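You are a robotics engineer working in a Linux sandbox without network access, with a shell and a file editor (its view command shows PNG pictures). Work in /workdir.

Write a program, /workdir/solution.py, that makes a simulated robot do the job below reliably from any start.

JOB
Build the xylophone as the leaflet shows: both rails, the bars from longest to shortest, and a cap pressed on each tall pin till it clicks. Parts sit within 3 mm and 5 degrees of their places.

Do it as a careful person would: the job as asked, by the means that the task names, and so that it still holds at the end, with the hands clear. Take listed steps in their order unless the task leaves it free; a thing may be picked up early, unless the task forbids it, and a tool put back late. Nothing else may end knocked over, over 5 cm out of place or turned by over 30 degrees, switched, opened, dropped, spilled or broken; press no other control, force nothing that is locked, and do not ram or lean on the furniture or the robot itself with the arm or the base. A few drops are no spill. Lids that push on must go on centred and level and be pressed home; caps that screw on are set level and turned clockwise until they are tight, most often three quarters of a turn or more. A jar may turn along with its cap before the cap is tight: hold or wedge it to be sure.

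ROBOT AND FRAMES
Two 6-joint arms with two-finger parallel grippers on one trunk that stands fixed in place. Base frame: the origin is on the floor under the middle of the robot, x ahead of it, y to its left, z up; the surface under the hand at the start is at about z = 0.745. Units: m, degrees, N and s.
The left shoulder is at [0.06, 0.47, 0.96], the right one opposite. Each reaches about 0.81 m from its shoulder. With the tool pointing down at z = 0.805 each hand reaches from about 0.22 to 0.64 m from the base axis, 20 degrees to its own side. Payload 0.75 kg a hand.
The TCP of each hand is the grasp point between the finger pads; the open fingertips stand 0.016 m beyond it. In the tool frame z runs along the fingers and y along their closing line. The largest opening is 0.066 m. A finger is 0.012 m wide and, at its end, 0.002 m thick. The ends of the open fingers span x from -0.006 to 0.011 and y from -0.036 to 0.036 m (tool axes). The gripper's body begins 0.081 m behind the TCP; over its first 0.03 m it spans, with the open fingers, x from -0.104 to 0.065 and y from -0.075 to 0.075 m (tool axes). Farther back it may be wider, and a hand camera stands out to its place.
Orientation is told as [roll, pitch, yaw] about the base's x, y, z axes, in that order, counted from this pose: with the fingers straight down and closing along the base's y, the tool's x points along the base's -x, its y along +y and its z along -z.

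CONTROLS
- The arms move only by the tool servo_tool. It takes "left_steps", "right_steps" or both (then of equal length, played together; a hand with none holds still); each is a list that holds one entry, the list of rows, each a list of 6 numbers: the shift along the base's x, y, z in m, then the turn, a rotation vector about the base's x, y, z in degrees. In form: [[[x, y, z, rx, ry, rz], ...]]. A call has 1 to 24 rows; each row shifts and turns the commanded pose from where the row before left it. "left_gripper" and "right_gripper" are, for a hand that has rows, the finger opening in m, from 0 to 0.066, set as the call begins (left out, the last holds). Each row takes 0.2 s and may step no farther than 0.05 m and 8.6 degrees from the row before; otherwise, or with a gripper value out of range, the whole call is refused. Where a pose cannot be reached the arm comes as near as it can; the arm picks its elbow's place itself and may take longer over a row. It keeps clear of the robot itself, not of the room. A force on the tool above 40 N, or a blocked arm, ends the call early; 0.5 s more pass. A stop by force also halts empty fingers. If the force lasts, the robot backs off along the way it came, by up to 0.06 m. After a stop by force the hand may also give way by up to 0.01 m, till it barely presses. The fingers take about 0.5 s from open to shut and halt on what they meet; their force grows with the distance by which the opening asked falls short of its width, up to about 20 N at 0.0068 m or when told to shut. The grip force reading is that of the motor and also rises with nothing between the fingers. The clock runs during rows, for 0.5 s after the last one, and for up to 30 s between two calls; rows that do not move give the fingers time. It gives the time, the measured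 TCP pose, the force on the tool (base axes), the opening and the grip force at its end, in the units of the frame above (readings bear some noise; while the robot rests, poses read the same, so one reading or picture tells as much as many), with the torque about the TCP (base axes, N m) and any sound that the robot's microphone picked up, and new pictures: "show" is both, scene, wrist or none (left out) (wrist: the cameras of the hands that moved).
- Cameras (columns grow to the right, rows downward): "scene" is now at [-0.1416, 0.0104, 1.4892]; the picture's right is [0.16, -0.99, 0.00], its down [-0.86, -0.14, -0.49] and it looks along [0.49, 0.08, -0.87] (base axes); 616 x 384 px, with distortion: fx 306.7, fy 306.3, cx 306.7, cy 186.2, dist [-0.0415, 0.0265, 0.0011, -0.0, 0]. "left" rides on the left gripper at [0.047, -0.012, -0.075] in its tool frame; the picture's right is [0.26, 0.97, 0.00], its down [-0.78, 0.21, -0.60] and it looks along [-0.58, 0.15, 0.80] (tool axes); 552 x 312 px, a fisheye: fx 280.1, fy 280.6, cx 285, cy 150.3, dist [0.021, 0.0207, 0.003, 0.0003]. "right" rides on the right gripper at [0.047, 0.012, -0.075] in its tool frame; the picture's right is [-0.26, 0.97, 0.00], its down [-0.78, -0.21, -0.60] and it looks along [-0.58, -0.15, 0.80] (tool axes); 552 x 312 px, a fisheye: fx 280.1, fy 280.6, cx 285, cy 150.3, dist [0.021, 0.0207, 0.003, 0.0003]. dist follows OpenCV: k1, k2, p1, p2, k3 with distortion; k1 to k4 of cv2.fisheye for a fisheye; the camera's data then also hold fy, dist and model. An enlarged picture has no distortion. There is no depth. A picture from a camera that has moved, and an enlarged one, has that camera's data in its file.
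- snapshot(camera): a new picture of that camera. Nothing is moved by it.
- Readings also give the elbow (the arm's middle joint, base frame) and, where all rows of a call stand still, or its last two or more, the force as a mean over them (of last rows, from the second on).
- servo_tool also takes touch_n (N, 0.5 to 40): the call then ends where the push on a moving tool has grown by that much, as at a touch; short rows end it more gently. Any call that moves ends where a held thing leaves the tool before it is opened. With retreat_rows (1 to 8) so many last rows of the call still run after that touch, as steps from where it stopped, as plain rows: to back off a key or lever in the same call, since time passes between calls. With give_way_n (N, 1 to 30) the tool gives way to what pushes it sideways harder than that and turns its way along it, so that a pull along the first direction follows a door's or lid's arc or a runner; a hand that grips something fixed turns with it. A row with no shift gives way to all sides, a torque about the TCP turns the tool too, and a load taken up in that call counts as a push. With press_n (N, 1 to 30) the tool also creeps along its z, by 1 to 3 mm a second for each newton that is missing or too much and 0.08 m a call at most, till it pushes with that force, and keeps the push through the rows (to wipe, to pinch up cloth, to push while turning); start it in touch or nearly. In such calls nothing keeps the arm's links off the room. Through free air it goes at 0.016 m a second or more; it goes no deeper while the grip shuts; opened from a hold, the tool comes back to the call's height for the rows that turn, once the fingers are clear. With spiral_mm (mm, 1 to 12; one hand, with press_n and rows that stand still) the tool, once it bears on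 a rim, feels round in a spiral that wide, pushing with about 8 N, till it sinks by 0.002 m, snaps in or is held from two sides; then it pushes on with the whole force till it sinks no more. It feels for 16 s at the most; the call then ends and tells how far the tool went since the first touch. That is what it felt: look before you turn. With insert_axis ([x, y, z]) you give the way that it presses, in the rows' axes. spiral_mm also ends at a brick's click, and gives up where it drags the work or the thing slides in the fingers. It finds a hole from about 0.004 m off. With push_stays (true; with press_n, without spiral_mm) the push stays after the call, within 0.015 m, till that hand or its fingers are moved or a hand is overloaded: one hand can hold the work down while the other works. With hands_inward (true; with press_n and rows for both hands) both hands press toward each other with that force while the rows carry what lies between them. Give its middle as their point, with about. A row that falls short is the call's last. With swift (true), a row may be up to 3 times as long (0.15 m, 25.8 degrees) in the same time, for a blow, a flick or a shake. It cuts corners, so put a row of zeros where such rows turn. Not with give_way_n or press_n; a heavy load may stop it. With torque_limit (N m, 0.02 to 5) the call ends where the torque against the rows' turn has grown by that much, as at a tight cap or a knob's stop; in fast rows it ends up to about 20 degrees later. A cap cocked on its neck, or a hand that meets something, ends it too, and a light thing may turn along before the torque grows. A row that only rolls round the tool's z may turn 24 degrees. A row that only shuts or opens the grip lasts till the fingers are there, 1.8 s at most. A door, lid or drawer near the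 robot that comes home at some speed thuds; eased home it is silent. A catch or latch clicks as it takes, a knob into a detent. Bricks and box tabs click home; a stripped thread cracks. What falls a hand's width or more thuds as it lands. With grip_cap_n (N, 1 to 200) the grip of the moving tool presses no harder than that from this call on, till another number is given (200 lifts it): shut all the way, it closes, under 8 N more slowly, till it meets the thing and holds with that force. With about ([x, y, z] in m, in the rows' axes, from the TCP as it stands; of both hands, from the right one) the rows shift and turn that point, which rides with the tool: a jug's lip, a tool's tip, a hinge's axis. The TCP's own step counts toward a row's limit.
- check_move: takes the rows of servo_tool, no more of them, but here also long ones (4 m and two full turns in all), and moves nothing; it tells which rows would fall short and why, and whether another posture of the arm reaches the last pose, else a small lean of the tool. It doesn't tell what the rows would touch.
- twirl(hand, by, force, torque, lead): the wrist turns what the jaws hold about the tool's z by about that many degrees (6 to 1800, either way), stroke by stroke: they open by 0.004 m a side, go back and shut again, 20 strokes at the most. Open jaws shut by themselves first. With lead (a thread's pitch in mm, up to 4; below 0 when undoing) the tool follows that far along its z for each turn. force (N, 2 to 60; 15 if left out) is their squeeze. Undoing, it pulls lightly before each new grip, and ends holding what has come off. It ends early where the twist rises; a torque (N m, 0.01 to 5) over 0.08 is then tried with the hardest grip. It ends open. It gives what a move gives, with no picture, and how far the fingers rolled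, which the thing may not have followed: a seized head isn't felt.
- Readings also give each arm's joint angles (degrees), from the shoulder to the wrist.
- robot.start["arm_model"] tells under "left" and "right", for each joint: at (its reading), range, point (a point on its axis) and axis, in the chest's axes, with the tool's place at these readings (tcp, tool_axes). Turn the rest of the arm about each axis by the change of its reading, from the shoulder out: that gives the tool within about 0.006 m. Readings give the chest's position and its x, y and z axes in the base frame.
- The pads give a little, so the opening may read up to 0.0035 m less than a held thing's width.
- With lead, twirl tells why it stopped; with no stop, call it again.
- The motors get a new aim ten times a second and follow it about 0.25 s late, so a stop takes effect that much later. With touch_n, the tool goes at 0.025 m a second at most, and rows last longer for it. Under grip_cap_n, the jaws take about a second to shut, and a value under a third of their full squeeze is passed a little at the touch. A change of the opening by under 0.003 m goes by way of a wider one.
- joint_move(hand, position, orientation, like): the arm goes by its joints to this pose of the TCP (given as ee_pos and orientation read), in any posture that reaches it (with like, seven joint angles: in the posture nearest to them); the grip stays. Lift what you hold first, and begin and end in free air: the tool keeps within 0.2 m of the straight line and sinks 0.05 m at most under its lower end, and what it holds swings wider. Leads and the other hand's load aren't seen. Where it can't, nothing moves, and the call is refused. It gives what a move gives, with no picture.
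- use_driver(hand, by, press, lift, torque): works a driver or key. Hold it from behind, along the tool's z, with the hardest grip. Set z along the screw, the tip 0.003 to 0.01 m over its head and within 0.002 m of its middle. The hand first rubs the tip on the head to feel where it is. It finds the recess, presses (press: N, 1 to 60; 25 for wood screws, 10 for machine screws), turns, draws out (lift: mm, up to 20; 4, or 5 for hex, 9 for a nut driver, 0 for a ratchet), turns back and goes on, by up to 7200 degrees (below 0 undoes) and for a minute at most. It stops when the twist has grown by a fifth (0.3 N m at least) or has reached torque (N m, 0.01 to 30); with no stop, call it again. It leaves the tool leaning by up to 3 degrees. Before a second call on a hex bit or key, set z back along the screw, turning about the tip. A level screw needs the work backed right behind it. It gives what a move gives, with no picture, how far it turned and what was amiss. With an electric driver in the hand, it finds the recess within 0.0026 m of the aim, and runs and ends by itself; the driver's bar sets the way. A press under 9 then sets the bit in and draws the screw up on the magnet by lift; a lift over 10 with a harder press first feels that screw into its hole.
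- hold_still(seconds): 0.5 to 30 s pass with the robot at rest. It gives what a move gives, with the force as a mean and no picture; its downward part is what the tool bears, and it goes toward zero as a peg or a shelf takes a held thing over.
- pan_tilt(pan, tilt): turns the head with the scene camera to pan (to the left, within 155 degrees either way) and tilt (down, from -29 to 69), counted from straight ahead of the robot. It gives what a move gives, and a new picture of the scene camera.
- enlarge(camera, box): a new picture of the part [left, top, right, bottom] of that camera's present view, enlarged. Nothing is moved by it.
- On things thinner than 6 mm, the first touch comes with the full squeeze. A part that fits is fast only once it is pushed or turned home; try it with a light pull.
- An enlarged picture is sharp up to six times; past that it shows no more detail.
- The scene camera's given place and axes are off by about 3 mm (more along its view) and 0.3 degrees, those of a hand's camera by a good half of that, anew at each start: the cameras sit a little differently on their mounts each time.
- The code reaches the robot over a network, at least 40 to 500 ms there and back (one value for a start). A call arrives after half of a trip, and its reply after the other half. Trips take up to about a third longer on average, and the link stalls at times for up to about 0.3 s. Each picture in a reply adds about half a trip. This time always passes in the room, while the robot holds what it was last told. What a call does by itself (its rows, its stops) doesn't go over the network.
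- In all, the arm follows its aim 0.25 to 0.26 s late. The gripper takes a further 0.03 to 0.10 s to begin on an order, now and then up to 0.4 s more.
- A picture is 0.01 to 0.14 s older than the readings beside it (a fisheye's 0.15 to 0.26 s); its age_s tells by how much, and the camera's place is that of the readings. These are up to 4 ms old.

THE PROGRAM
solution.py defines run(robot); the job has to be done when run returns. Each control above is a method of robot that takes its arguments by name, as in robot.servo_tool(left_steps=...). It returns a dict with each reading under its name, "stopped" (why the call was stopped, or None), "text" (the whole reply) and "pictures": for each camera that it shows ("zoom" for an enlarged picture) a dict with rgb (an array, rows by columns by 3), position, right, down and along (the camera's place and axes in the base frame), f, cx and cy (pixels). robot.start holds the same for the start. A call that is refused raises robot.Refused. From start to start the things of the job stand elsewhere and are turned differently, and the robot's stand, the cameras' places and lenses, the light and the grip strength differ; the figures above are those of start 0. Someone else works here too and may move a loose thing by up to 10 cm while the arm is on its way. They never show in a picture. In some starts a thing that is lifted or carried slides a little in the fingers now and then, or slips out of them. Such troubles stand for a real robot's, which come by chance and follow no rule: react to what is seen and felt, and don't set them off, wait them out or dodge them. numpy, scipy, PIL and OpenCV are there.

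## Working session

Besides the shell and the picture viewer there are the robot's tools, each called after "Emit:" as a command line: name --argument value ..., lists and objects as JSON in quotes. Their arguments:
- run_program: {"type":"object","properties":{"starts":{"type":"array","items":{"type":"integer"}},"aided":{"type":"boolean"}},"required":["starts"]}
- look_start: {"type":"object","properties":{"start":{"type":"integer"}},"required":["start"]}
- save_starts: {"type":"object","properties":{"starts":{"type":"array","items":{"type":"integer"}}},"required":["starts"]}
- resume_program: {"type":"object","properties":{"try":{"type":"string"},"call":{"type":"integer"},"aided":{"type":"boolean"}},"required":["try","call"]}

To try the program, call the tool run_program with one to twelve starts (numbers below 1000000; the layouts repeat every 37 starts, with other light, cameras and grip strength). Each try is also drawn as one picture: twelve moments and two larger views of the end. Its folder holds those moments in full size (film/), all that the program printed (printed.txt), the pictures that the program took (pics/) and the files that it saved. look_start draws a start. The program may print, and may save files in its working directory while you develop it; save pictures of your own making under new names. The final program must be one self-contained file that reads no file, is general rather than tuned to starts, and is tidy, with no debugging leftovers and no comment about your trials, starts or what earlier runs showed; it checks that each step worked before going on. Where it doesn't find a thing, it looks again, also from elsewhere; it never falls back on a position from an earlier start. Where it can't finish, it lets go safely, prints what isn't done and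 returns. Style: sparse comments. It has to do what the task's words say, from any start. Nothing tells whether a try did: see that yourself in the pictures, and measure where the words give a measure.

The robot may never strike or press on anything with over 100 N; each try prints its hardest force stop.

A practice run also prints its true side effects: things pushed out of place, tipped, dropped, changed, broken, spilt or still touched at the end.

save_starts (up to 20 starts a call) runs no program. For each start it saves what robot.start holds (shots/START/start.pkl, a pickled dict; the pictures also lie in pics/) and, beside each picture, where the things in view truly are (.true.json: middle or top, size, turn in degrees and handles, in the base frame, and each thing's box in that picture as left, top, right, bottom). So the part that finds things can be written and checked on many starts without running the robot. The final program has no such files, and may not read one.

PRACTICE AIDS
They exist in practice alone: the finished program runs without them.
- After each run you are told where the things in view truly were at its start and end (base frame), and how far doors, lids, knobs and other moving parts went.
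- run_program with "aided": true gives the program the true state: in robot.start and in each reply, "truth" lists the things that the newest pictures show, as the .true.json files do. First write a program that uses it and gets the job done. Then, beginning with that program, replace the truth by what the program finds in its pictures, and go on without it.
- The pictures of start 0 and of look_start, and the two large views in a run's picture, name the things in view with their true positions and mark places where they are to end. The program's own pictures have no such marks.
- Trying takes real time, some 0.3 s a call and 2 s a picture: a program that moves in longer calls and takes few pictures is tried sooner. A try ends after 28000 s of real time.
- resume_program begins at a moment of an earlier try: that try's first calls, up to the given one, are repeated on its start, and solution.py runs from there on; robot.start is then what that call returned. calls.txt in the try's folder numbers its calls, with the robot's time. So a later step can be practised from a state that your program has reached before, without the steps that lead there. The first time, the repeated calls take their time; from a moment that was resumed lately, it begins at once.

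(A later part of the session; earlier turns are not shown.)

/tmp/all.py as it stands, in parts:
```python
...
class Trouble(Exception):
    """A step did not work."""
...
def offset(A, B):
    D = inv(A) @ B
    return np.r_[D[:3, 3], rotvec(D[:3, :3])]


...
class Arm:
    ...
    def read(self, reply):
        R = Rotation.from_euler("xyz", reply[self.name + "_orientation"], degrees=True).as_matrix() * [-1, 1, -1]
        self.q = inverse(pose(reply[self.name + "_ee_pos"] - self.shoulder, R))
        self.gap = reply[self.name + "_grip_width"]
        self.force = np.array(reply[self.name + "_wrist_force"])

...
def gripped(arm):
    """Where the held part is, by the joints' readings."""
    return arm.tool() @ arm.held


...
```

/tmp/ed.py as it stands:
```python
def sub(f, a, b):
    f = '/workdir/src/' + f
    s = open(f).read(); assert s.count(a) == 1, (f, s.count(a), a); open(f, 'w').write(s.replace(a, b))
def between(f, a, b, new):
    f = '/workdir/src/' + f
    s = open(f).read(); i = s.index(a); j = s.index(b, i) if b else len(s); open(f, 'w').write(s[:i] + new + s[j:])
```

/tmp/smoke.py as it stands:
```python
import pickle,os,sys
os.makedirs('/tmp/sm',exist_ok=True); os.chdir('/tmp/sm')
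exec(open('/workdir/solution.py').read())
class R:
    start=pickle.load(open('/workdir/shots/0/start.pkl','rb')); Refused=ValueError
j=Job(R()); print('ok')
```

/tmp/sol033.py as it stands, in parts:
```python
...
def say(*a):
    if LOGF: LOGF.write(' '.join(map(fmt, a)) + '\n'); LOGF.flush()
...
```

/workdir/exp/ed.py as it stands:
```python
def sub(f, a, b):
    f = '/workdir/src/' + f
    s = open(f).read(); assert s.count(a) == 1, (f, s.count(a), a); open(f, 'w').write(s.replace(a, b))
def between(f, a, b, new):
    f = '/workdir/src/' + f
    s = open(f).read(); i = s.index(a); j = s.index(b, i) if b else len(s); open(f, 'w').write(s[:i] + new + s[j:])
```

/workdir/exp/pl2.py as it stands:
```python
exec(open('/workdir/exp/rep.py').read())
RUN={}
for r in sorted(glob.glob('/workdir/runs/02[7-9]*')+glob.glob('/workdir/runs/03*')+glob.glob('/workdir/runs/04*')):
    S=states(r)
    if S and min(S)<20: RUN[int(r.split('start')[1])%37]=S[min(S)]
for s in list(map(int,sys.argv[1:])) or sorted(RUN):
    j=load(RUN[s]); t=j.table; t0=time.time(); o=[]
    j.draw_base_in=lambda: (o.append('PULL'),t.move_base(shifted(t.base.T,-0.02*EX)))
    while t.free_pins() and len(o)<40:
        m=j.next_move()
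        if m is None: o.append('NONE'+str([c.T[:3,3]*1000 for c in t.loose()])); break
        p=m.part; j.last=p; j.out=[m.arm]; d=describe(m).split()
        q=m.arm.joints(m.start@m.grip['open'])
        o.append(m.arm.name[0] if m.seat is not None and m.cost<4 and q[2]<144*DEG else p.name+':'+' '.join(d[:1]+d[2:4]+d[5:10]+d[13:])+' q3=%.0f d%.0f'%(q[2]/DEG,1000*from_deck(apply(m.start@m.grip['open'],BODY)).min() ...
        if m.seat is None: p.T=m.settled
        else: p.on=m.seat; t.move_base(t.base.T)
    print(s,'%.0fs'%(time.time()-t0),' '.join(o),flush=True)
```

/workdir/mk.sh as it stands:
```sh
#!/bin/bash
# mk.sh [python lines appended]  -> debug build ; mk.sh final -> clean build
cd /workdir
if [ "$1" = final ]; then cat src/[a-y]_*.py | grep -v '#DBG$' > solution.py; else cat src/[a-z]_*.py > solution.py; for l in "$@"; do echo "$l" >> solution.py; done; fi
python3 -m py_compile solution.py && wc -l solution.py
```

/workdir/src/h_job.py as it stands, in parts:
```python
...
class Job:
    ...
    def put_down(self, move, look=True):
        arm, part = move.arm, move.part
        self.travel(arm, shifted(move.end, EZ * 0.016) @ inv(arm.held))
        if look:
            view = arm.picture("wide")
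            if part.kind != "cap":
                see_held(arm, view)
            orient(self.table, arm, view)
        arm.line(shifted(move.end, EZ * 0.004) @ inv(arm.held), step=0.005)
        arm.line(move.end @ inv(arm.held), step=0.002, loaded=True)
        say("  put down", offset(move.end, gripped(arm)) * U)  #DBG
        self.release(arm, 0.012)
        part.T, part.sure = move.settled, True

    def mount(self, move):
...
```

```bash
cd /workdir; python3 - <<'EOF'
exec(open('/workdir/exp/ed.py').read())
sub('h_job.py','''        say("  put down", offset(move.end, gripped(arm)) * U)  #DBG
''','''        say("  put down", offset(move.end, gripped(arm)) * U)  #DBG
        if gripped(arm)[2, 3] > move.end[2, 3] + 0.012:
            raise Trouble(f"{part.name} does not get down to the mat")
''')
EOF
./mk.sh; python3 /tmp/smoke.py
```

```text
2199 solution.py
ok
```

Emit:
run_program --starts '[75,77,80,118,119,85,49,124,53,128,55,56]'

```text
start 75: the program ran to its end; ended at 1439 s after 802 calls; force stops 0; side effects: none; picture: runs/036_start75/film.png
truly, at the start (base frame, m): xylophone base middle [0.585, 0.13, 0.772], turned -90.0 degrees; walnut pin rail middle [0.419, 0.101, 0.776], turned -86.0 degrees; maple pin rail middle [0.324, 0.131, 0.754], turned -89.0 degrees; longest padauk bar middle [0.665, 0.426, 0.762], turned 77.0 degrees; second padauk bar middle [0.531, 0.426, 0.762], turned -90.0 degrees; third padauk bar middle [0.588, 0.423, 0.762], turned -90.0 degrees; fourth padauk bar middle [0.44, 0.542, 0.76], turned 122.0 degrees; fifth padauk bar middle [0.599, -0.173, 0.762], turned 97.0 degrees; sixth padauk bar middle [0.474, -0.152, 0.762], turned -90.0 degrees; seventh padauk bar middle [0.652, -0.169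, 0.762], turned -94.0 degrees; shortest padauk bar middle [0.531, -0.144, 0.762], turned -90.0 degrees; pin cap middle [0.718, 0.224, 0.752], turned 91.0 degrees; pin cap middle [0.433, 0.309, 0.763], turned 11.0 degrees; pin cap middle [0.367, 0.529, 0.763], turned 28.0 degrees; pin cap middle [0.527, 0.549, 0.752], turned 84.0 degrees; pin cap middle [0.515, -0.291, 0.752], turned 47.0 degrees
truly, at the end (base frame, m): xylophone base middle [0.583, 0.131, 0.772], turned -90.0 degrees; walnut pin rail middle [0.542, 0.131, 0.794], turned -87.0 degrees; maple pin rail middle [0.625, 0.131, 0.789], turned -93.0 degrees; longest padauk bar middle [0.583, 0.278, 0.8], turned -1.0 degrees; second padauk bar middle [0.583, 0.236, 0.8], turned -1.0 degrees; third padauk bar middle [0.583, 0.194, 0.8], turned -1.0 degrees; fourth padauk bar middle [0.583, 0.152, 0.8], turned -179.0 degrees; fifth padauk bar middle [0.583, 0.109, 0.8], turned -1.0 degrees; sixth padauk bar middle [0.583, 0.069, 0.8], turned 0.0 degrees; seventh padauk bar middle [0.583, 0.026, 0.8], turned 180.0 degrees; shortest padauk bar middle [0.583, -0.015, 0.8], turned 180.0 degrees; pin cap middle [0.543, 0.11, 0.813], turned 180.0 degrees; pin cap middle [0.541, 0.152, 0.813], turned -9.0 degrees; pin cap middle [0.539, 0.194, 0.813], turned 67.0 degrees; pin cap middle [0.537, 0.236, 0.813], turned 104.0 degrees; pin cap middle [0.549, -0.016, 0.813], turned 8.0 degrees
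Looking again: the fingers are stopped on their way down
Looking again: the maple rail is not seen in the fingers
Looking again: a cap does not click home
The xylophone is built.

start 77: the program ran to its end; ended at 1941 s after 968 calls; force stops 0; side effects: none; picture: runs/036_start77/film.png
truly, at the start (base frame, m): xylophone base middle [0.592, 0.022, 0.772], turned -91.0 degrees; walnut pin rail middle [0.422, 0.025, 0.776], turned -91.0 degrees; maple pin rail middle [0.475, 0.024, 0.771], turned -91.0 degrees; longest padauk bar middle [0.378, 0.38, 0.762], turned -109.0 degrees; second padauk bar middle [0.543, 0.32, 0.762], turned -91.0 degrees; third padauk bar middle [0.598, 0.363, 0.762], turned 88.0 degrees; fourth padauk bar middle [0.485, 0.313, 0.762], turned -91.0 degrees; fifth padauk bar middle [0.376, -0.354, 0.762], turned 104.0 degrees; sixth padauk bar middle [0.585, -0.388, 0.759], turned -11.0 degrees; seventh padauk bar middle [0.717, -0.258, 0.759], turned 17.0 degrees; shortest padauk bar middle [0.523, -0.271, 0.762], turned 118.0 degrees; pin cap middle [0.339, -0.045, 0.752], turned 1.0 degrees; pin cap middle [0.506, 0.414, 0.763], turned 164.0 degrees; pin cap middle [0.699, 0.284, 0.763], turned 27.0 degrees; pin cap middle [0.376, 0.112, 0.763], turned 21.0 degrees; pin cap middle [0.445, -0.256, 0.763], turned 97.0 degrees
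truly, at the end (base frame, m): xylophone base middle [0.571, 0.03, 0.772], turned -86.0 degrees; walnut pin rail middle [0.529, 0.027, 0.794], turned -83.0 degrees; maple pin rail middle [0.612, 0.032, 0.789], turned -88.0 degrees; longest padauk bar middle [0.559, 0.176, 0.8], turned -176.0 degrees; second padauk bar middle [0.562, 0.134, 0.8], turned 4.0 degrees; third padauk bar middle [0.565, 0.092, 0.8], turned -176.0 degrees; fourth padauk bar middle [0.569, 0.05, 0.8], turned 4.0 degrees; fifth padauk bar middle [0.572, 0.008, 0.8], turned 4.0 degrees; sixth padauk bar middle [0.575, -0.034, 0.8], turned 4.0 degrees; seventh padauk bar middle [0.579, -0.075, 0.8], turned 4.0 degrees; shortest padauk bar middle [0.583, -0.117, 0.8], turned -176.0 degrees; pin cap middle [0.527, 0.048, 0.813], turned -29.0 degrees; pin cap middle [0.51, 0.173, 0.813], turned -49.0 degrees; pin cap middle [0.516, 0.131, 0.813], turned 38.0 degrees; pin cap middle [0.543, -0.077, 0.813], turned -29.0 degrees; pin cap middle [0.548, -0.119, 0.813], turned 66.0 degrees
Looking again: the part slipped out of the fingers
Looking again: a cap is not where it was
Looking again: the next part is not found or not in reach
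Looking again: the next part is not found or not in reach
Looking again: the next part is not found or not in reach
Looking again: a cap is not where it was
Looking again: the next part is not found or not in reach
Looking again: the next part is not found or not in reach
Looking again: a cap is not where it was
Looking again: the next part is not found or not in reach
Not fitted: 1 of the caps

start 80: the program ran to its end; ended at 997 s after 591 calls; force stops 0; side effects: none; picture: runs/036_start80/film.png
truly, at the start (base frame, m): xylophone base middle [0.534, 0.004, 0.772], turned -92.0 degrees; walnut pin rail middle [0.364, 0.01, 0.776], turned -92.0 degrees; maple pin rail middle [0.417, 0.008, 0.771], turned -92.0 degrees; longest padauk bar middle [0.604, 0.302, 0.762], turned -92.0 degrees; second padauk bar middle [0.49, 0.302, 0.762], turned -92.0 degrees; third padauk bar middle [0.549, 0.36, 0.762], turned -93.0 degrees; fourth padauk bar middle [0.433, 0.296, 0.762], turned -92.0 degrees; fifth padauk bar middle [0.536, -0.297, 0.762], turned 158.0 degrees; sixth padauk bar middle [0.296, -0.33, 0.762], turned -79.0 degrees; seventh padauk bar middle [0.65, -0.318, 0.756], turned -100.0 degrees; shortest padauk bar middle [0.465, -0.402, 0.758], turned -2.0 degrees; pin cap middle [0.289, 0.074, 0.752], turned 90.0 degrees; pin cap middle [0.405, 0.445, 0.752], turned -98.0 degrees; pin cap middle [0.332, 0.365, 0.763], turned 147.0 degrees; pin cap middle [0.315, 0.034, 0.763], turned -70.0 degrees; pin cap middle [0.282, -0.195, 0.752], turned -4.0 degrees
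truly, at the end (base frame, m): xylophone base middle [0.533, 0.004, 0.772], turned -92.0 degrees; walnut pin rail middle [0.491, 0.006, 0.794], turned -89.0 degrees; maple pin rail middle [0.575, 0.002, 0.789], turned -95.0 degrees; longest padauk bar middle [0.538, 0.151, 0.8], turned -3.0 degrees; second padauk bar middle [0.537, 0.109, 0.8], turned -3.0 degrees; third padauk bar middle [0.535, 0.067, 0.8], turned -2.0 degrees; fourth padauk bar middle [0.533, 0.025, 0.8], turned -2.0 degrees; fifth padauk bar middle [0.532, -0.017, 0.8], turned 178.0 degrees; sixth padauk bar middle [0.531, -0.059, 0.8], turned 176.0 degrees; seventh padauk bar middle [0.529, -0.101, 0.8], turned 178.0 degrees; shortest padauk bar middle [0.527, -0.143, 0.8], turned -3.0 degrees; pin cap middle [0.491, 0.027, 0.813], turned -121.0 degrees; pin cap middle [0.49, 0.111, 0.813], turned -126.0 degrees; pin cap middle [0.491, 0.069, 0.813], turned 96.0 degrees; pin cap middle [0.49, 0.153, 0.813], turned -132.0 degrees; pin cap middle [0.492, -0.015, 0.813], turned -136.0 degrees
Looking again: the fingers missed bar 7
The xylophone is built.

start 118: the program ran to its end; ended at 1064 s after 612 calls; force stops 0; side effects: none; picture: runs/036_start118/film.png
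truly, at the start (base frame, m): xylophone base middle [0.531, 0.005, 0.772], turned -89.0 degrees; walnut pin rail middle [0.361, 0.001, 0.776], turned -89.0 degrees; maple pin rail middle [0.414, 0.002, 0.771], turned -89.0 degrees; longest padauk bar middle [0.56, 0.252, 0.762], turned 4.0 degrees; second padauk bar middle [0.489, 0.381, 0.762], turned -75.0 degrees; third padauk bar middle [0.355, 0.404, 0.762], turned -100.0 degrees; fourth padauk bar middle [0.413, 0.291, 0.762], turned -89.0 degrees; fifth padauk bar middle [0.535, -0.336, 0.762], turned -91.0 degrees; sixth padauk bar middle [0.426, -0.28, 0.762], turned -89.0 degrees; seventh padauk bar middle [0.597, -0.272, 0.762], turned -89.0 degrees; shortest padauk bar middle [0.294, -0.314, 0.757], turned -89.0 degrees; pin cap middle [0.625, 0.074, 0.763], turned -36.0 degrees; pin cap middle [0.314, -0.036, 0.763], turned 32.0 degrees; pin cap middle [0.29, 0.449, 0.752], turned -42.0 degrees; pin cap middle [0.278, 0.34, 0.752], turned -21.0 degrees; pin cap middle [0.484, -0.361, 0.763], turned -96.0 degrees
truly, at the end (base frame, m): xylophone base middle [0.528, 0.007, 0.772], turned -88.0 degrees; walnut pin rail middle [0.486, 0.005, 0.794], turned -85.0 degrees; maple pin rail middle [0.569, 0.008, 0.789], turned -91.0 degrees; longest padauk bar middle [0.523, 0.154, 0.8], turned 2.0 degrees; second padauk bar middle [0.524, 0.111, 0.8], turned -179.0 degrees; third padauk bar middle [0.525, 0.07, 0.8], turned -178.0 degrees; fourth padauk bar middle [0.527, 0.027, 0.8], turned 2.0 degrees; fifth padauk bar middle [0.528, -0.014, 0.8], turned -178.0 degrees; sixth padauk bar middle [0.529, -0.057, 0.8], turned -178.0 degrees; seventh padauk bar middle [0.53, -0.099, 0.8], turned -178.0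 degrees; shortest padauk bar middle [0.532, -0.14, 0.8], turned 1.0 degrees; pin cap middle [0.478, 0.11, 0.813], turned 114.0 degrees; pin cap middle [0.488, -0.016, 0.813], turned 74.0 degrees; pin cap middle [0.491, -0.058, 0.813], turned 78.0 degrees; pin cap middle [0.474, 0.152, 0.813], turned -18.0 degrees; pin cap middle [0.481, 0.068, 0.813], turned 92.0 degrees
Looking again: a cap is not where it was
The xylophone is built.

start 119: the program ran to its end; ended at 2049 s after 928 calls; force stops 0; side effects: none; picture: runs/036_start119/film.png
truly, at the start (base frame, m): xylophone base middle [0.535, 0.03, 0.772], turned -90.0 degrees; walnut pin rail middle [0.349, 0.038, 0.776], turned 90.0 degrees; maple pin rail middle [0.418, 0.03, 0.771], turned -90.0 degrees; longest padauk bar middle [0.595, 0.33, 0.762], turned -90.0 degrees; second padauk bar middle [0.428, 0.448, 0.757], turned 8.0 degrees; third padauk bar middle [0.538, 0.323, 0.762], turned -90.0 degrees; fourth padauk bar middle [0.424, 0.319, 0.762], turned -90.0 degrees; fifth padauk bar middle [0.545, -0.353, 0.762], turned 3.0 degrees; sixth padauk bar middle [0.367, -0.213, 0.762], turned 76.0 degrees; seventh padauk bar middle [0.546, -0.224, 0.762], turned -162.0 degrees; shortest padauk bar middle [0.296, -0.247, 0.761], turned -98.0 degrees; pin cap middle [0.479, 0.246, 0.763], turned 97.0 degrees; pin cap middle [0.317, 0.018, 0.763], turned -72.0 degrees; pin cap middle [0.285, 0.23, 0.752], turned -118.0 degrees; pin cap middle [0.315, 0.29, 0.763], turned -106.0 degrees; pin cap middle [0.655, -0.237, 0.752], turned 165.0 degrees
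truly, at the end (base frame, m): xylophone base middle [0.533, 0.032, 0.772], turned -90.0 degrees; walnut pin rail middle [0.491, 0.032, 0.794], turned 93.0 degrees; maple pin rail middle [0.574, 0.031, 0.789], turned -93.0 degrees; longest padauk bar middle [0.533, 0.179, 0.8], turned 0.0 degrees; second padauk bar middle [0.532, 0.138, 0.8], turned 180.0 degrees; third padauk bar middle [0.533, 0.094, 0.8], turned 0.0 degrees; fourth padauk bar middle [0.533, 0.052, 0.8], turned -1.0 degrees; fifth padauk bar middle [0.533, 0.011, 0.8], turned -1.0 degrees; sixth padauk bar middle [0.533, -0.031, 0.8], turned 179.0 degrees; seventh padauk bar middle [0.533, -0.074, 0.8], turned 180.0 degrees; shortest padauk bar middle [0.533, -0.115, 0.8], turned 0.0 degrees; pin cap middle [0.489, 0.115, 0.799], turned 1.0 degrees; pin cap middle [0.488, 0.095, 0.813], turned -62.0 degrees; pin cap middle [0.486, 0.137, 0.813], turned -76.0 degrees; pin cap middle [0.484, 0.179, 0.813], turned -170.0 degrees; pin cap middle [0.497, -0.073, 0.813], turned -101.0 degrees
Looking again: a cap is not where it was
Looking again: the next part is not found or not in reach
Looking again: the next part is not found or not in reach
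Looking again: the next part is not found or not in reach
Looking again: the next part is not found or not in reach
Looking again: the next part is not found or not in reach
Looking again: the next part is not found or not in reach
Looking again: the next part is not found or not in reach
Looking again: the next part is not found or not in reach
Not fitted: 1 of the caps

start 85: the program ran to its end; ended at 1107 s after 665 calls; force stops 0; side effects: none; picture: runs/036_start85/film.png
truly, at the start (base frame, m): xylophone base middle [0.555, -0.026, 0.772], turned -96.0 degrees; walnut pin rail middle [0.365, -0.02, 0.776], turned -90.0 degrees; maple pin rail middle [0.418, -0.02, 0.771], turned -90.0 degrees; longest padauk bar middle [0.292, 0.228, 0.758], turned 90.0 degrees; second padauk bar middle [0.481, 0.276, 0.762], turned -90.0 degrees; third padauk bar middle [0.551, 0.308, 0.762], turned 87.0 degrees; fourth padauk bar middle [0.357, 0.261, 0.762], turned 89.0 degrees; fifth padauk bar middle [0.538, -0.305, 0.762], turned -90.0 degrees; sixth padauk bar middle [0.457, -0.445, 0.751], turned -3.0 degrees; seventh padauk bar middle [0.584, -0.335, 0.762], turned -84.0 degrees; shortest padauk bar middle [0.426, -0.264, 0.762], turned 92.0 degrees; pin cap middle [0.306, -0.013, 0.763], turned -41.0 degrees; pin cap middle [0.479, 0.429, 0.752], turned -148.0 degrees; pin cap middle [0.382, 0.377, 0.763], turned -14.0 degrees; pin cap middle [0.611, 0.292, 0.763], turned -105.0 degrees; pin cap middle [0.336, -0.314, 0.763], turned -83.0 degrees
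truly, at the end (base frame, m): xylophone base middle [0.555, -0.025, 0.772], turned -96.0 degrees; walnut pin rail middle [0.513, -0.021, 0.794], turned -93.0 degrees; maple pin rail middle [0.596, -0.03, 0.789], turned -99.0 degrees; longest padauk bar middle [0.57, 0.121, 0.8], turned 174.0 degrees; second padauk bar middle [0.565, 0.079, 0.8], turned 174.0 degrees; third padauk bar middle [0.561, 0.037, 0.8], turned 174.0 degrees; fourth padauk bar middle [0.556, -0.004, 0.8], turned 174.0 degrees; fifth padauk bar middle [0.552, -0.046, 0.8], turned 174.0 degrees; sixth padauk bar middle [0.547, -0.089, 0.8], turned 174.0 degrees; seventh padauk bar middle [0.543, -0.129, 0.8], turned 174.0 degrees; shortest padauk bar middle [0.539, -0.172, 0.8], turned -5.0 degrees; pin cap middle [0.514, 0.0, 0.813], turned -117.0 degrees; pin cap middle [0.519, 0.084, 0.813], turned -148.0 degrees; pin cap middle [0.517, 0.042, 0.813], turned -51.0 degrees; pin cap middle [0.522, 0.126, 0.813], turned -122.0 degrees; pin cap middle [0.507, -0.126, 0.813], turned -159.0 degrees
Looking again: the fingers missed bar 1
Looking again: the fingers missed bar 1
Looking again: bar 2 is not where it was
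The xylophone is built.

start 49: the program ran to its end; ended at 944 s after 609 calls; force stops 0; side effects: none; picture: runs/036_start49/film.png
truly, at the start (base frame, m): xylophone base middle [0.522, 0.011, 0.772], turned -91.0 degrees; walnut pin rail middle [0.352, 0.014, 0.776], turned -91.0 degrees; maple pin rail middle [0.405, 0.013, 0.771], turned -91.0 degrees; longest padauk bar middle [0.587, 0.31, 0.762], turned -91.0 degrees; second padauk bar middle [0.473, 0.308, 0.762], turned -91.0 degrees; third padauk bar middle [0.53, 0.304, 0.762], turned -91.0 degrees; fourth padauk bar middle [0.416, 0.302, 0.762], turned -91.0 degrees; fifth padauk bar middle [0.52, -0.274, 0.762], turned -91.0 degrees; sixth padauk bar middle [0.406, -0.268, 0.762], turned -91.0 degrees; seventh padauk bar middle [0.626, -0.27, 0.761], turned 134.0 degrees; shortest padauk bar middle [0.462, -0.339, 0.762], turned 88.0 degrees; pin cap middle [0.296, 0.178, 0.763], turned -135.0 degrees; pin cap middle [0.313, 0.05, 0.763], turned -54.0 degrees; pin cap middle [0.33, 0.347, 0.763], turned -44.0 degrees; pin cap middle [0.46, -0.206, 0.763], turned -93.0 degrees; pin cap middle [0.292, -0.235, 0.763], turned 33.0 degrees
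truly, at the end (base frame, m): xylophone base middle [0.521, 0.011, 0.772], turned -91.0 degrees; walnut pin rail middle [0.48, 0.011, 0.794], turned -88.0 degrees; maple pin rail middle [0.562, 0.01, 0.789], turned -94.0 degrees; longest padauk bar middle [0.524, 0.157, 0.8], turned -1.0 degrees; second padauk bar middle [0.523, 0.116, 0.8], turned 0.0 degrees; third padauk bar middle [0.522, 0.075, 0.8], turned -1.0 degrees; fourth padauk bar middle [0.521, 0.032, 0.8], turned 180.0 degrees; fifth padauk bar middle [0.52, -0.01, 0.8], turned 179.0 degrees; sixth padauk bar middle [0.52, -0.052, 0.8], turned -180.0 degrees; seventh padauk bar middle [0.519, -0.095, 0.8], turned 180.0 degrees; shortest padauk bar middle [0.518, -0.14, 0.806], turned 172.0 degrees; pin cap middle [0.478, 0.074, 0.813], turned 164.0 degrees; pin cap middle [0.475, 0.159, 0.813], turned 102.0 degrees; pin cap middle [0.479, 0.032, 0.813], turned -115.0 degrees; pin cap middle [0.477, 0.116, 0.813], turned -75.0 degrees; pin cap middle [0.48, -0.01, 0.813], turned -154.0 degrees
Looking again: the part slipped out of the fingers
Looking again: the part slipped out of the fingers
Looking again: the fingers are stopped on their way down
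The xylophone is built.

start 124: the program ran to its end; ended at 1837 s after 829 calls; force stops 0; side effects: xy bar6 on the floor; xy cap4 is still touched; picture: runs/036_start124/film.png
truly, at the start (base frame, m): xylophone base middle [0.485, 0.08, 0.772], turned -90.0 degrees; walnut pin rail middle [0.315, 0.08, 0.776], turned -90.0 degrees; maple pin rail middle [0.368, 0.08, 0.771], turned -90.0 degrees; longest padauk bar middle [0.545, 0.38, 0.762], turned -90.0 degrees; second padauk bar middle [0.431, 0.376, 0.762], turned -90.0 degrees; third padauk bar middle [0.587, 0.303, 0.762], turned 89.0 degrees; fourth padauk bar middle [0.297, 0.437, 0.762], turned -89.0 degrees; fifth padauk bar middle [0.665, -0.249, 0.751], turned -112.0 degrees; sixth padauk bar middle [0.374, -0.202, 0.762], turned -90.0 degrees; seventh padauk bar middle [0.48, -0.202, 0.762], turned 24.0 degrees; shortest padauk bar middle [0.462, -0.306, 0.762], turned -175.0 degrees; pin cap middle [0.282, 0.139, 0.763], turned -127.0 degrees; pin cap middle [0.39, 0.489, 0.752], turned 83.0 degrees; pin cap middle [0.323, 0.312, 0.763], turned -41.0 degrees; pin cap middle [0.611, 0.423, 0.752], turned -100.0 degrees; pin cap middle [0.296, -0.298, 0.763], turned -78.0 degrees
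truly, at the end (base frame, m): xylophone base middle [0.484, 0.078, 0.772], turned -90.0 degrees; walnut pin rail middle [0.442, 0.078, 0.794], turned -88.0 degrees; maple pin rail middle [0.525, 0.078, 0.789], turned -93.0 degrees; longest padauk bar middle [0.485, 0.225, 0.8], turned 0.0 degrees; second padauk bar middle [0.484, 0.182, 0.8], turned 0.0 degrees; third padauk bar middle [0.483, 0.142, 0.8], turned 0.0 degrees; fourth padauk bar middle [0.483, 0.099, 0.8], turned 180.0 degrees; fifth padauk bar middle [0.483, 0.057, 0.8], turned -179.0 degrees; sixth padauk bar middle [0.482, 0.016, 0.8], turned -180.0 degrees; seventh padauk bar middle [0.389, -0.587, 0.006], turned 100.0 degrees; shortest padauk bar middle [0.483, -0.069, 0.8], turned 0.0 degrees; pin cap middle [0.441, 0.099, 0.813], turned -158.0 degrees; pin cap middle [0.436, 0.225, 0.813], turned 2.0 degrees; pin cap middle [0.439, 0.141, 0.813], turned -39.0 degrees; pin cap middle [0.438, 0.183, 0.813], turned -171.0 degrees; pin cap middle [0.157, -0.578, 0.84], turned -112.0 degrees
Looking again: a cap is not where it was
Looking again: the next part is not found or not in reach
Looking again: a cap is not where it was
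Looking again: a cap is not where it was
Looking again: the next part is not found or not in reach
Looking again: the next part is not found or not in reach
Looking again: a cap is not where it was
Looking again: the next part is not found or not in reach
Not fitted: 1 of the caps

start 53: the program ran to its end; ended at 1704 s after 856 calls; force stops 0; side effects: none; picture: runs/036_start53/film.png
truly, at the start (base frame, m): xylophone base middle [0.535, 0.003, 0.772], turned -90.0 degrees; walnut pin rail middle [0.365, 0.004, 0.776], turned -90.0 degrees; maple pin rail middle [0.418, 0.003, 0.771], turned -90.0 degrees; longest padauk bar middle [0.346, 0.383, 0.762], turned 87.0 degrees; second padauk bar middle [0.483, 0.299, 0.762], turned -90.0 degrees; third padauk bar middle [0.599, 0.411, 0.76], turned -165.0 degrees; fourth padauk bar middle [0.426, 0.292, 0.762], turned -90.0 degrees; fifth padauk bar middle [0.537, -0.282, 0.762], turned -90.0 degrees; sixth padauk bar middle [0.291, -0.274, 0.759], turned -86.0 degrees; seventh padauk bar middle [0.637, -0.31, 0.762], turned -55.0 degrees; shortest padauk bar middle [0.48, -0.271, 0.762], turned -90.0 degrees; pin cap middle [0.639, 0.205, 0.763], turned -149.0 degrees; pin cap middle [0.609, 0.279, 0.763], turned 36.0 degrees; pin cap middle [0.265, 0.36, 0.752], turned -93.0 degrees; pin cap middle [0.414, 0.4, 0.763], turned -25.0 degrees; pin cap middle [0.317, 0.004, 0.763], turned 162.0 degrees
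truly, at the end (base frame, m): xylophone base middle [0.532, 0.005, 0.772], turned -90.0 degrees; walnut pin rail middle [0.491, 0.005, 0.794], turned -87.0 degrees; maple pin rail middle [0.574, 0.004, 0.789], turned -93.0 degrees; longest padauk bar middle [0.533, 0.152, 0.8], turned 0.0 degrees; second padauk bar middle [0.532, 0.11, 0.8], turned -1.0 degrees; third padauk bar middle [0.531, 0.068, 0.8], turned -1.0 degrees; fourth padauk bar middle [0.531, 0.025, 0.8], turned -1.0 degrees; fifth padauk bar middle [0.532, -0.017, 0.8], turned 180.0 degrees; sixth padauk bar middle [0.532, -0.059, 0.8], turned 0.0 degrees; seventh padauk bar middle [0.532, -0.101, 0.8], turned 0.0 degrees; shortest padauk bar middle [0.533, -0.143, 0.8], turned 180.0 degrees; pin cap middle [0.49, 0.026, 0.813], turned -179.0 degrees; pin cap middle [0.488, 0.068, 0.813], turned 25.0 degrees; pin cap middle [0.486, 0.11, 0.813], turned 90.0 degrees; pin cap middle [0.488, 0.088, 0.799], turned 60.0 degrees; pin cap middle [0.483, 0.152, 0.813], turned -67.0 degrees
Looking again: a cap is not where it was
Looking again: the next part is not found or not in reach
Looking again: a cap is not where it was
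Looking again: the next part is not found or not in reach
Looking again: a cap is not where it was
Looking again: the next part is not found or not in reach
Looking again: a cap is not where it was
Looking again: the next part is not found or not in reach
Looking again: a cap is not where it was
Not fitted: 1 of the caps

start 128: the program ran to its end; ended at 1116 s after 663 calls; force stops 0; side effects: none; picture: runs/036_start128/film.png
truly, at the start (base frame, m): xylophone base middle [0.535, -0.02, 0.772], turned -90.0 degrees; walnut pin rail middle [0.365, -0.02, 0.776], turned -90.0 degrees; maple pin rail middle [0.418, -0.02, 0.771], turned -90.0 degrees; longest padauk bar middle [0.602, 0.323, 0.762], turned 92.0 degrees; second padauk bar middle [0.481, 0.276, 0.762], turned -90.0 degrees; third padauk bar middle [0.294, 0.388, 0.758], turned -99.0 degrees; fourth padauk bar middle [0.424, 0.269, 0.762], turned -90.0 degrees; fifth padauk bar middle [0.538, -0.305, 0.762], turned -90.0 degrees; sixth padauk bar middle [0.424, -0.302, 0.762], turned -90.0 degrees; seventh padauk bar middle [0.382, -0.434, 0.759], turned -165.0 degrees; shortest padauk bar middle [0.481, -0.294, 0.762], turned -90.0 degrees; pin cap middle [0.67, 0.12, 0.752], turned 37.0 degrees; pin cap middle [0.291, 0.126, 0.752], turned 51.0 degrees; pin cap middle [0.331, 0.242, 0.763], turned 165.0 degrees; pin cap middle [0.48, 0.406, 0.752], turned -161.0 degrees; pin cap middle [0.517, -0.412, 0.763], turned 46.0 degrees
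truly, at the end (base frame, m): xylophone base middle [0.531, -0.018, 0.772], turned -90.0 degrees; walnut pin rail middle [0.49, -0.018, 0.794], turned -87.0 degrees; maple pin rail middle [0.573, -0.019, 0.789], turned -93.0 degrees; longest padauk bar middle [0.532, 0.129, 0.8], turned -180.0 degrees; second padauk bar middle [0.531, 0.086, 0.8], turned -1.0 degrees; third padauk bar middle [0.531, 0.044, 0.8], turned 0.0 degrees; fourth padauk bar middle [0.531, 0.003, 0.8], turned -1.0 degrees; fifth padauk bar middle [0.531, -0.039, 0.8], turned 180.0 degrees; sixth padauk bar middle [0.531, -0.081, 0.8], turned 178.0 degrees; seventh padauk bar middle [0.531, -0.123, 0.8], turned -1.0 degrees; shortest padauk bar middle [0.531, -0.165, 0.8], turned -180.0 degrees; pin cap middle [0.489, 0.003, 0.813], turned -80.0 degrees; pin cap middle [0.487, 0.045, 0.813], turned -17.0 degrees; pin cap middle [0.485, 0.087, 0.813], turned 106.0 degrees; pin cap middle [0.483, 0.129, 0.813], turned 168.0 degrees; pin cap middle [0.497, -0.165, 0.813], turned -6.0 degrees
The xylophone is built.

start 55: the program ran to its end; ended at 1123 s after 651 calls; force stops 10, the hardest at 47 N; side effects: none; picture: runs/036_start55/film.png
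truly, at the start (base frame, m): xylophone base middle [0.531, -0.032, 0.772], turned -88.0 degrees; walnut pin rail middle [0.361, -0.038, 0.776], turned -88.0 degrees; maple pin rail middle [0.414, -0.036, 0.771], turned -88.0 degrees; longest padauk bar middle [0.581, 0.27, 0.762], turned -88.0 degrees; second padauk bar middle [0.467, 0.262, 0.762], turned -88.0 degrees; third padauk bar middle [0.524, 0.261, 0.762], turned -88.0 degrees; fourth padauk bar middle [0.41, 0.253, 0.762], turned -88.0 degrees; fifth padauk bar middle [0.544, -0.317, 0.762], turned -88.0 degrees; sixth padauk bar middle [0.404, -0.415, 0.762], turned -12.0 degrees; seventh padauk bar middle [0.614, -0.349, 0.762], turned 115.0 degrees; shortest padauk bar middle [0.447, -0.287, 0.762], turned -152.0 degrees; pin cap middle [0.321, 0.101, 0.763], turned -98.0 degrees; pin cap middle [0.312, -0.046, 0.763], turned -87.0 degrees; pin cap middle [0.278, 0.17, 0.752], turned -45.0 degrees; pin cap middle [0.417, 0.408, 0.752], turned -5.0 degrees; pin cap middle [0.603, -0.242, 0.763], turned 72.0 degrees
truly, at the end (base frame, m): xylophone base middle [0.476, -0.017, 0.772], turned -104.0 degrees; walnut pin rail middle [0.445, -0.008, 0.794], turned -97.0 degrees; maple pin rail middle [0.516, -0.027, 0.789], turned -107.0 degrees; longest padauk bar middle [0.511, 0.126, 0.801], turned -15.0 degrees; second padauk bar middle [0.503, 0.085, 0.801], turned -15.0 degrees; third padauk bar middle [0.495, 0.044, 0.806], turned -14.0 degrees; fourth padauk bar middle [0.488, 0.004, 0.806], turned -13.0 degrees; fifth padauk bar middle [0.481, -0.036, 0.807], turned 171.0 degrees; sixth padauk bar middle [0.475, -0.074, 0.807], turned 176.0 degrees; seventh padauk bar middle [0.468, -0.11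, 0.8], turned -176.0 degrees; shortest padauk bar middle [0.46, -0.15, 0.8], turned 8.0 degrees; pin cap middle [0.452, 0.054, 0.814], turned -159.0 degrees; pin cap middle [0.459, -0.093, 0.811], turned -29.0 degrees; pin cap middle [0.457, 0.096, 0.814], turned 124.0 degrees; pin cap middle [0.463, 0.138, 0.814], turned 6.0 degrees; pin cap middle [0.366, -0.015, 0.763], turned -104.0 degrees
Looking again: the part slipped out of the fingers
Looking again: a cap is not where it was
Looking again: the base is not where it was
Looking again: a cap does not get down to the mat
Looking again: a cap does not get down to the mat
Looking again: the base is not in sight
Looking again: the base is not in sight
Looking again: the base is not in sight
Looking again: the base is not in sight
Looking again: the base is not in sight
Not fitted: 2 of the caps

start 56: the program ran to its end; ended at 920 s after 577 calls; force stops 0; side effects: none; picture: runs/036_start56/film.png
truly, at the start (base frame, m): xylophone base middle [0.536, -0.011, 0.772], turned -91.0 degrees; walnut pin rail middle [0.366, -0.009, 0.776], turned -91.0 degrees; maple pin rail middle [0.419, -0.009, 0.771], turned -91.0 degrees; longest padauk bar middle [0.601, 0.288, 0.762], turned -91.0 degrees; second padauk bar middle [0.487, 0.286, 0.762], turned -91.0 degrees; third padauk bar middle [0.55, 0.358, 0.762], turned -90.0 degrees; fourth padauk bar middle [0.332, 0.41, 0.76], turned -91.0 degrees; fifth padauk bar middle [0.535, -0.296, 0.762], turned -91.0 degrees; sixth padauk bar middle [0.36, -0.332, 0.762], turned -51.0 degrees; seventh padauk bar middle [0.592, -0.29, 0.762], turned -91.0 degrees; shortest padauk bar middle [0.478, -0.284, 0.762], turned -91.0 degrees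; pin cap middle [0.315, 0.214, 0.763], turned -97.0 degrees; pin cap middle [0.388, 0.281, 0.763], turned -157.0 degrees; pin cap middle [0.314, 0.104, 0.763], turned -113.0 degrees; pin cap middle [0.413, 0.19, 0.763], turned -137.0 degrees; pin cap middle [0.292, -0.063, 0.752], turned -46.0 degrees
truly, at the end (base frame, m): xylophone base middle [0.535, -0.011, 0.772], turned -91.0 degrees; walnut pin rail middle [0.493, -0.01, 0.794], turned -88.0 degrees; maple pin rail middle [0.576, -0.012, 0.789], turned -94.0 degrees; longest padauk bar middle [0.537, 0.137, 0.8], turned -2.0 degrees; second padauk bar middle [0.536, 0.095, 0.8], turned -2.0 degrees; third padauk bar middle [0.535, 0.052, 0.8], turned -2.0 degrees; fourth padauk bar middle [0.534, 0.01, 0.8], turned 179.0 degrees; fifth padauk bar middle [0.534, -0.032, 0.8], turned 179.0 degrees; sixth padauk bar middle [0.533, -0.074, 0.8], turned 178.0 degrees; seventh padauk bar middle [0.532, -0.116, 0.8], turned 179.0 degrees; shortest padauk bar middle [0.531, -0.158, 0.8], turned 179.0 degrees; pin cap middle [0.49, 0.095, 0.813], turned -159.0 degrees; pin cap middle [0.489, 0.137, 0.813], turned -167.0 degrees; pin cap middle [0.492, 0.011, 0.813], turned -170.0 degrees; pin cap middle [0.491, 0.053, 0.813], turned -138.0 degrees; pin cap middle [0.496, -0.115, 0.813], turned 9.0 degrees
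The xylophone is built.
```

```bash
cd /workdir; for s in 119 53; do echo == $s; k=$(grep -n "TROUBLE" runs/036_start$s/log.txt | head -1 | cut -d: -f1); grep -nE "MOVE a cap|TROUBLE|!!|lump|survey " runs/036_start$s/log.txt | cut -c1-130 | head -34; done
```

```text
== 119
3:survey 18 loose; 8 caps []
470:MOVE a cap right from 0.441,-0.385,0.745 t0 to seat u-2 z10 l30 c0 gap26 call343 t640
493:   !!  snap []
496:MOVE a cap right from 0.332,-0.371,0.756 t0 to seat u-2 z10 l30 c0 gap26 call375 t702
502:MOVE a cap right from 0.339,-0.377,0.745 t0 to seat u-2 z10 l30 c0 gap26 call381 t719
525:   !!  snap []
528:MOVE a cap right from 0.647,-0.230,0.756 t0 to seat u-2 z10 l30 c0 gap26 call411 t768
535:MOVE a cap right from 0.657,-0.234,0.745 t0 to seat u-1 z10 l21 c1 gap26 call414 t771
562:   !!  snap []
565:MOVE a cap left from 0.319,-0.114,0.756 t0 to seat u-2 z10 l30 c0 gap26 call442 t815
586:   !!  snap []
588:   !! left hand): the held thing left the tool; the commanded pose i None []
590:MOVE a cap left from 0.317,0.293,0.756 t0 to seat u-2 z10 l30 c0 gap26 call471 t867
612:   !!  snap []
615:MOVE a cap left from 0.481,0.250,0.756 t0 to seat u-2 z10 l30 c0 gap26 call498 t903
635:   !!  snap []
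637:   !!  pop []
639:MOVE a cap left from 0.491,0.138,0.806 t0 to seat u-2 z10 l30 c0 gap26 call523 t936
645:TROUBLE a cap is not where it was
647:survey 2 loose; 7 caps []
649:MOVE a cap left from 0.287,0.233,0.745 t0 to seat u-1 z10 l21 c1 gap26 call537 t950
676:   !!  snap []
679:MOVE a cap left from 0.320,0.022,0.756 t0 to seat u-2 z10 l30 c0 gap26 call561 t1002
700:   !!  snap []
703:TROUBLE the next part is not found or not in reach
705:survey 0 loose; 7 caps []
746:TROUBLE the next part is not found or not in reach
748:survey 0 loose; 7 caps []
789:TROUBLE the next part is not found or not in reach
791:  lump 0.68 [300.6 -354.7 752.0]
792:survey 1 loose; 8 caps []
833:TROUBLE the next part is not found or not in reach
835:survey 0 loose; 7 caps []
876:TROUBLE the next part is not found or not in reach
== 53
3:  lump 0.95 [296.4 -378.8 752.0]
4:survey 18 loose; 8 caps []
441:MOVE a cap right from 0.305,-0.409,0.745 t0 to seat u-2 z10 l30 c0 gap26 call349 t599
462:   !!  snap []
465:MOVE a cap right from 0.296,-0.379,0.745 t0 to seat u-0 z10 l3 c4 gap26 call376 t647
487:   !!  snap []
490:MOVE a cap right from 0.325,-0.102,0.756 t0 to seat u-2 z10 l30 c0 gap26 call401 t686
510:   !!  snap []
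513:MOVE a cap left from 0.323,0.004,0.756 t0 to seat u-2 z10 l30 c0 gap26 call427 t727
535:   !!  snap []
538:MOVE a cap left from 0.418,0.399,0.756 t0 to seat u-2 z10 l30 c0 gap26 call456 t772
558:   !!  snap []
560:   !!  pop []
562:MOVE a cap left from 0.493,0.107,0.805 t0 to seat u-2 z10 l30 c0 gap26 call477 t799
568:TROUBLE a cap is not where it was
570:survey 3 loose; 7 caps []
572:MOVE a cap left from 0.269,0.358,0.745 t0 to seat u-2 z10 l30 c0 gap26 call491 t812
579:MOVE a cap left from 0.262,0.359,0.752 t90 to seat u-2 z9 l42 c5 gap26 call494 t824
600:   !!  snap []
603:MOVE a cap left from 0.613,0.279,0.756 t0 to seat u-2 z10 l30 c0 gap26 call516 t864
628:   !!  snap []
631:MOVE a cap left from 0.644,0.206,0.756 t0 to seat u-2 z10 l30 c0 gap26 call544 t901
656:   !!  snap []
659:TROUBLE the next part is not found or not in reach
661:survey 0 loose; 7 caps []
680:  lump 0.89 [265.3 -213.8 752.0]
683:MOVE a cap right from 0.265,-0.214,0.745 t0 to seat u-2 z10 l30 c0 gap26 call599 t1009
690:TROUBLE a cap is not where it was
692:survey 0 loose; 7 caps []
733:TROUBLE the next part is not found or not in reach
735:survey 0 loose; 7 caps []
754:  lump 0.89 [264.8 -213.9 752.0]
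757:MOVE a cap right from 0.265,-0.214,0.745 t0 to seat u-2 z10 l30 c0 gap26 call682 t1237
764:TROUBLE a cap is not where it was
```

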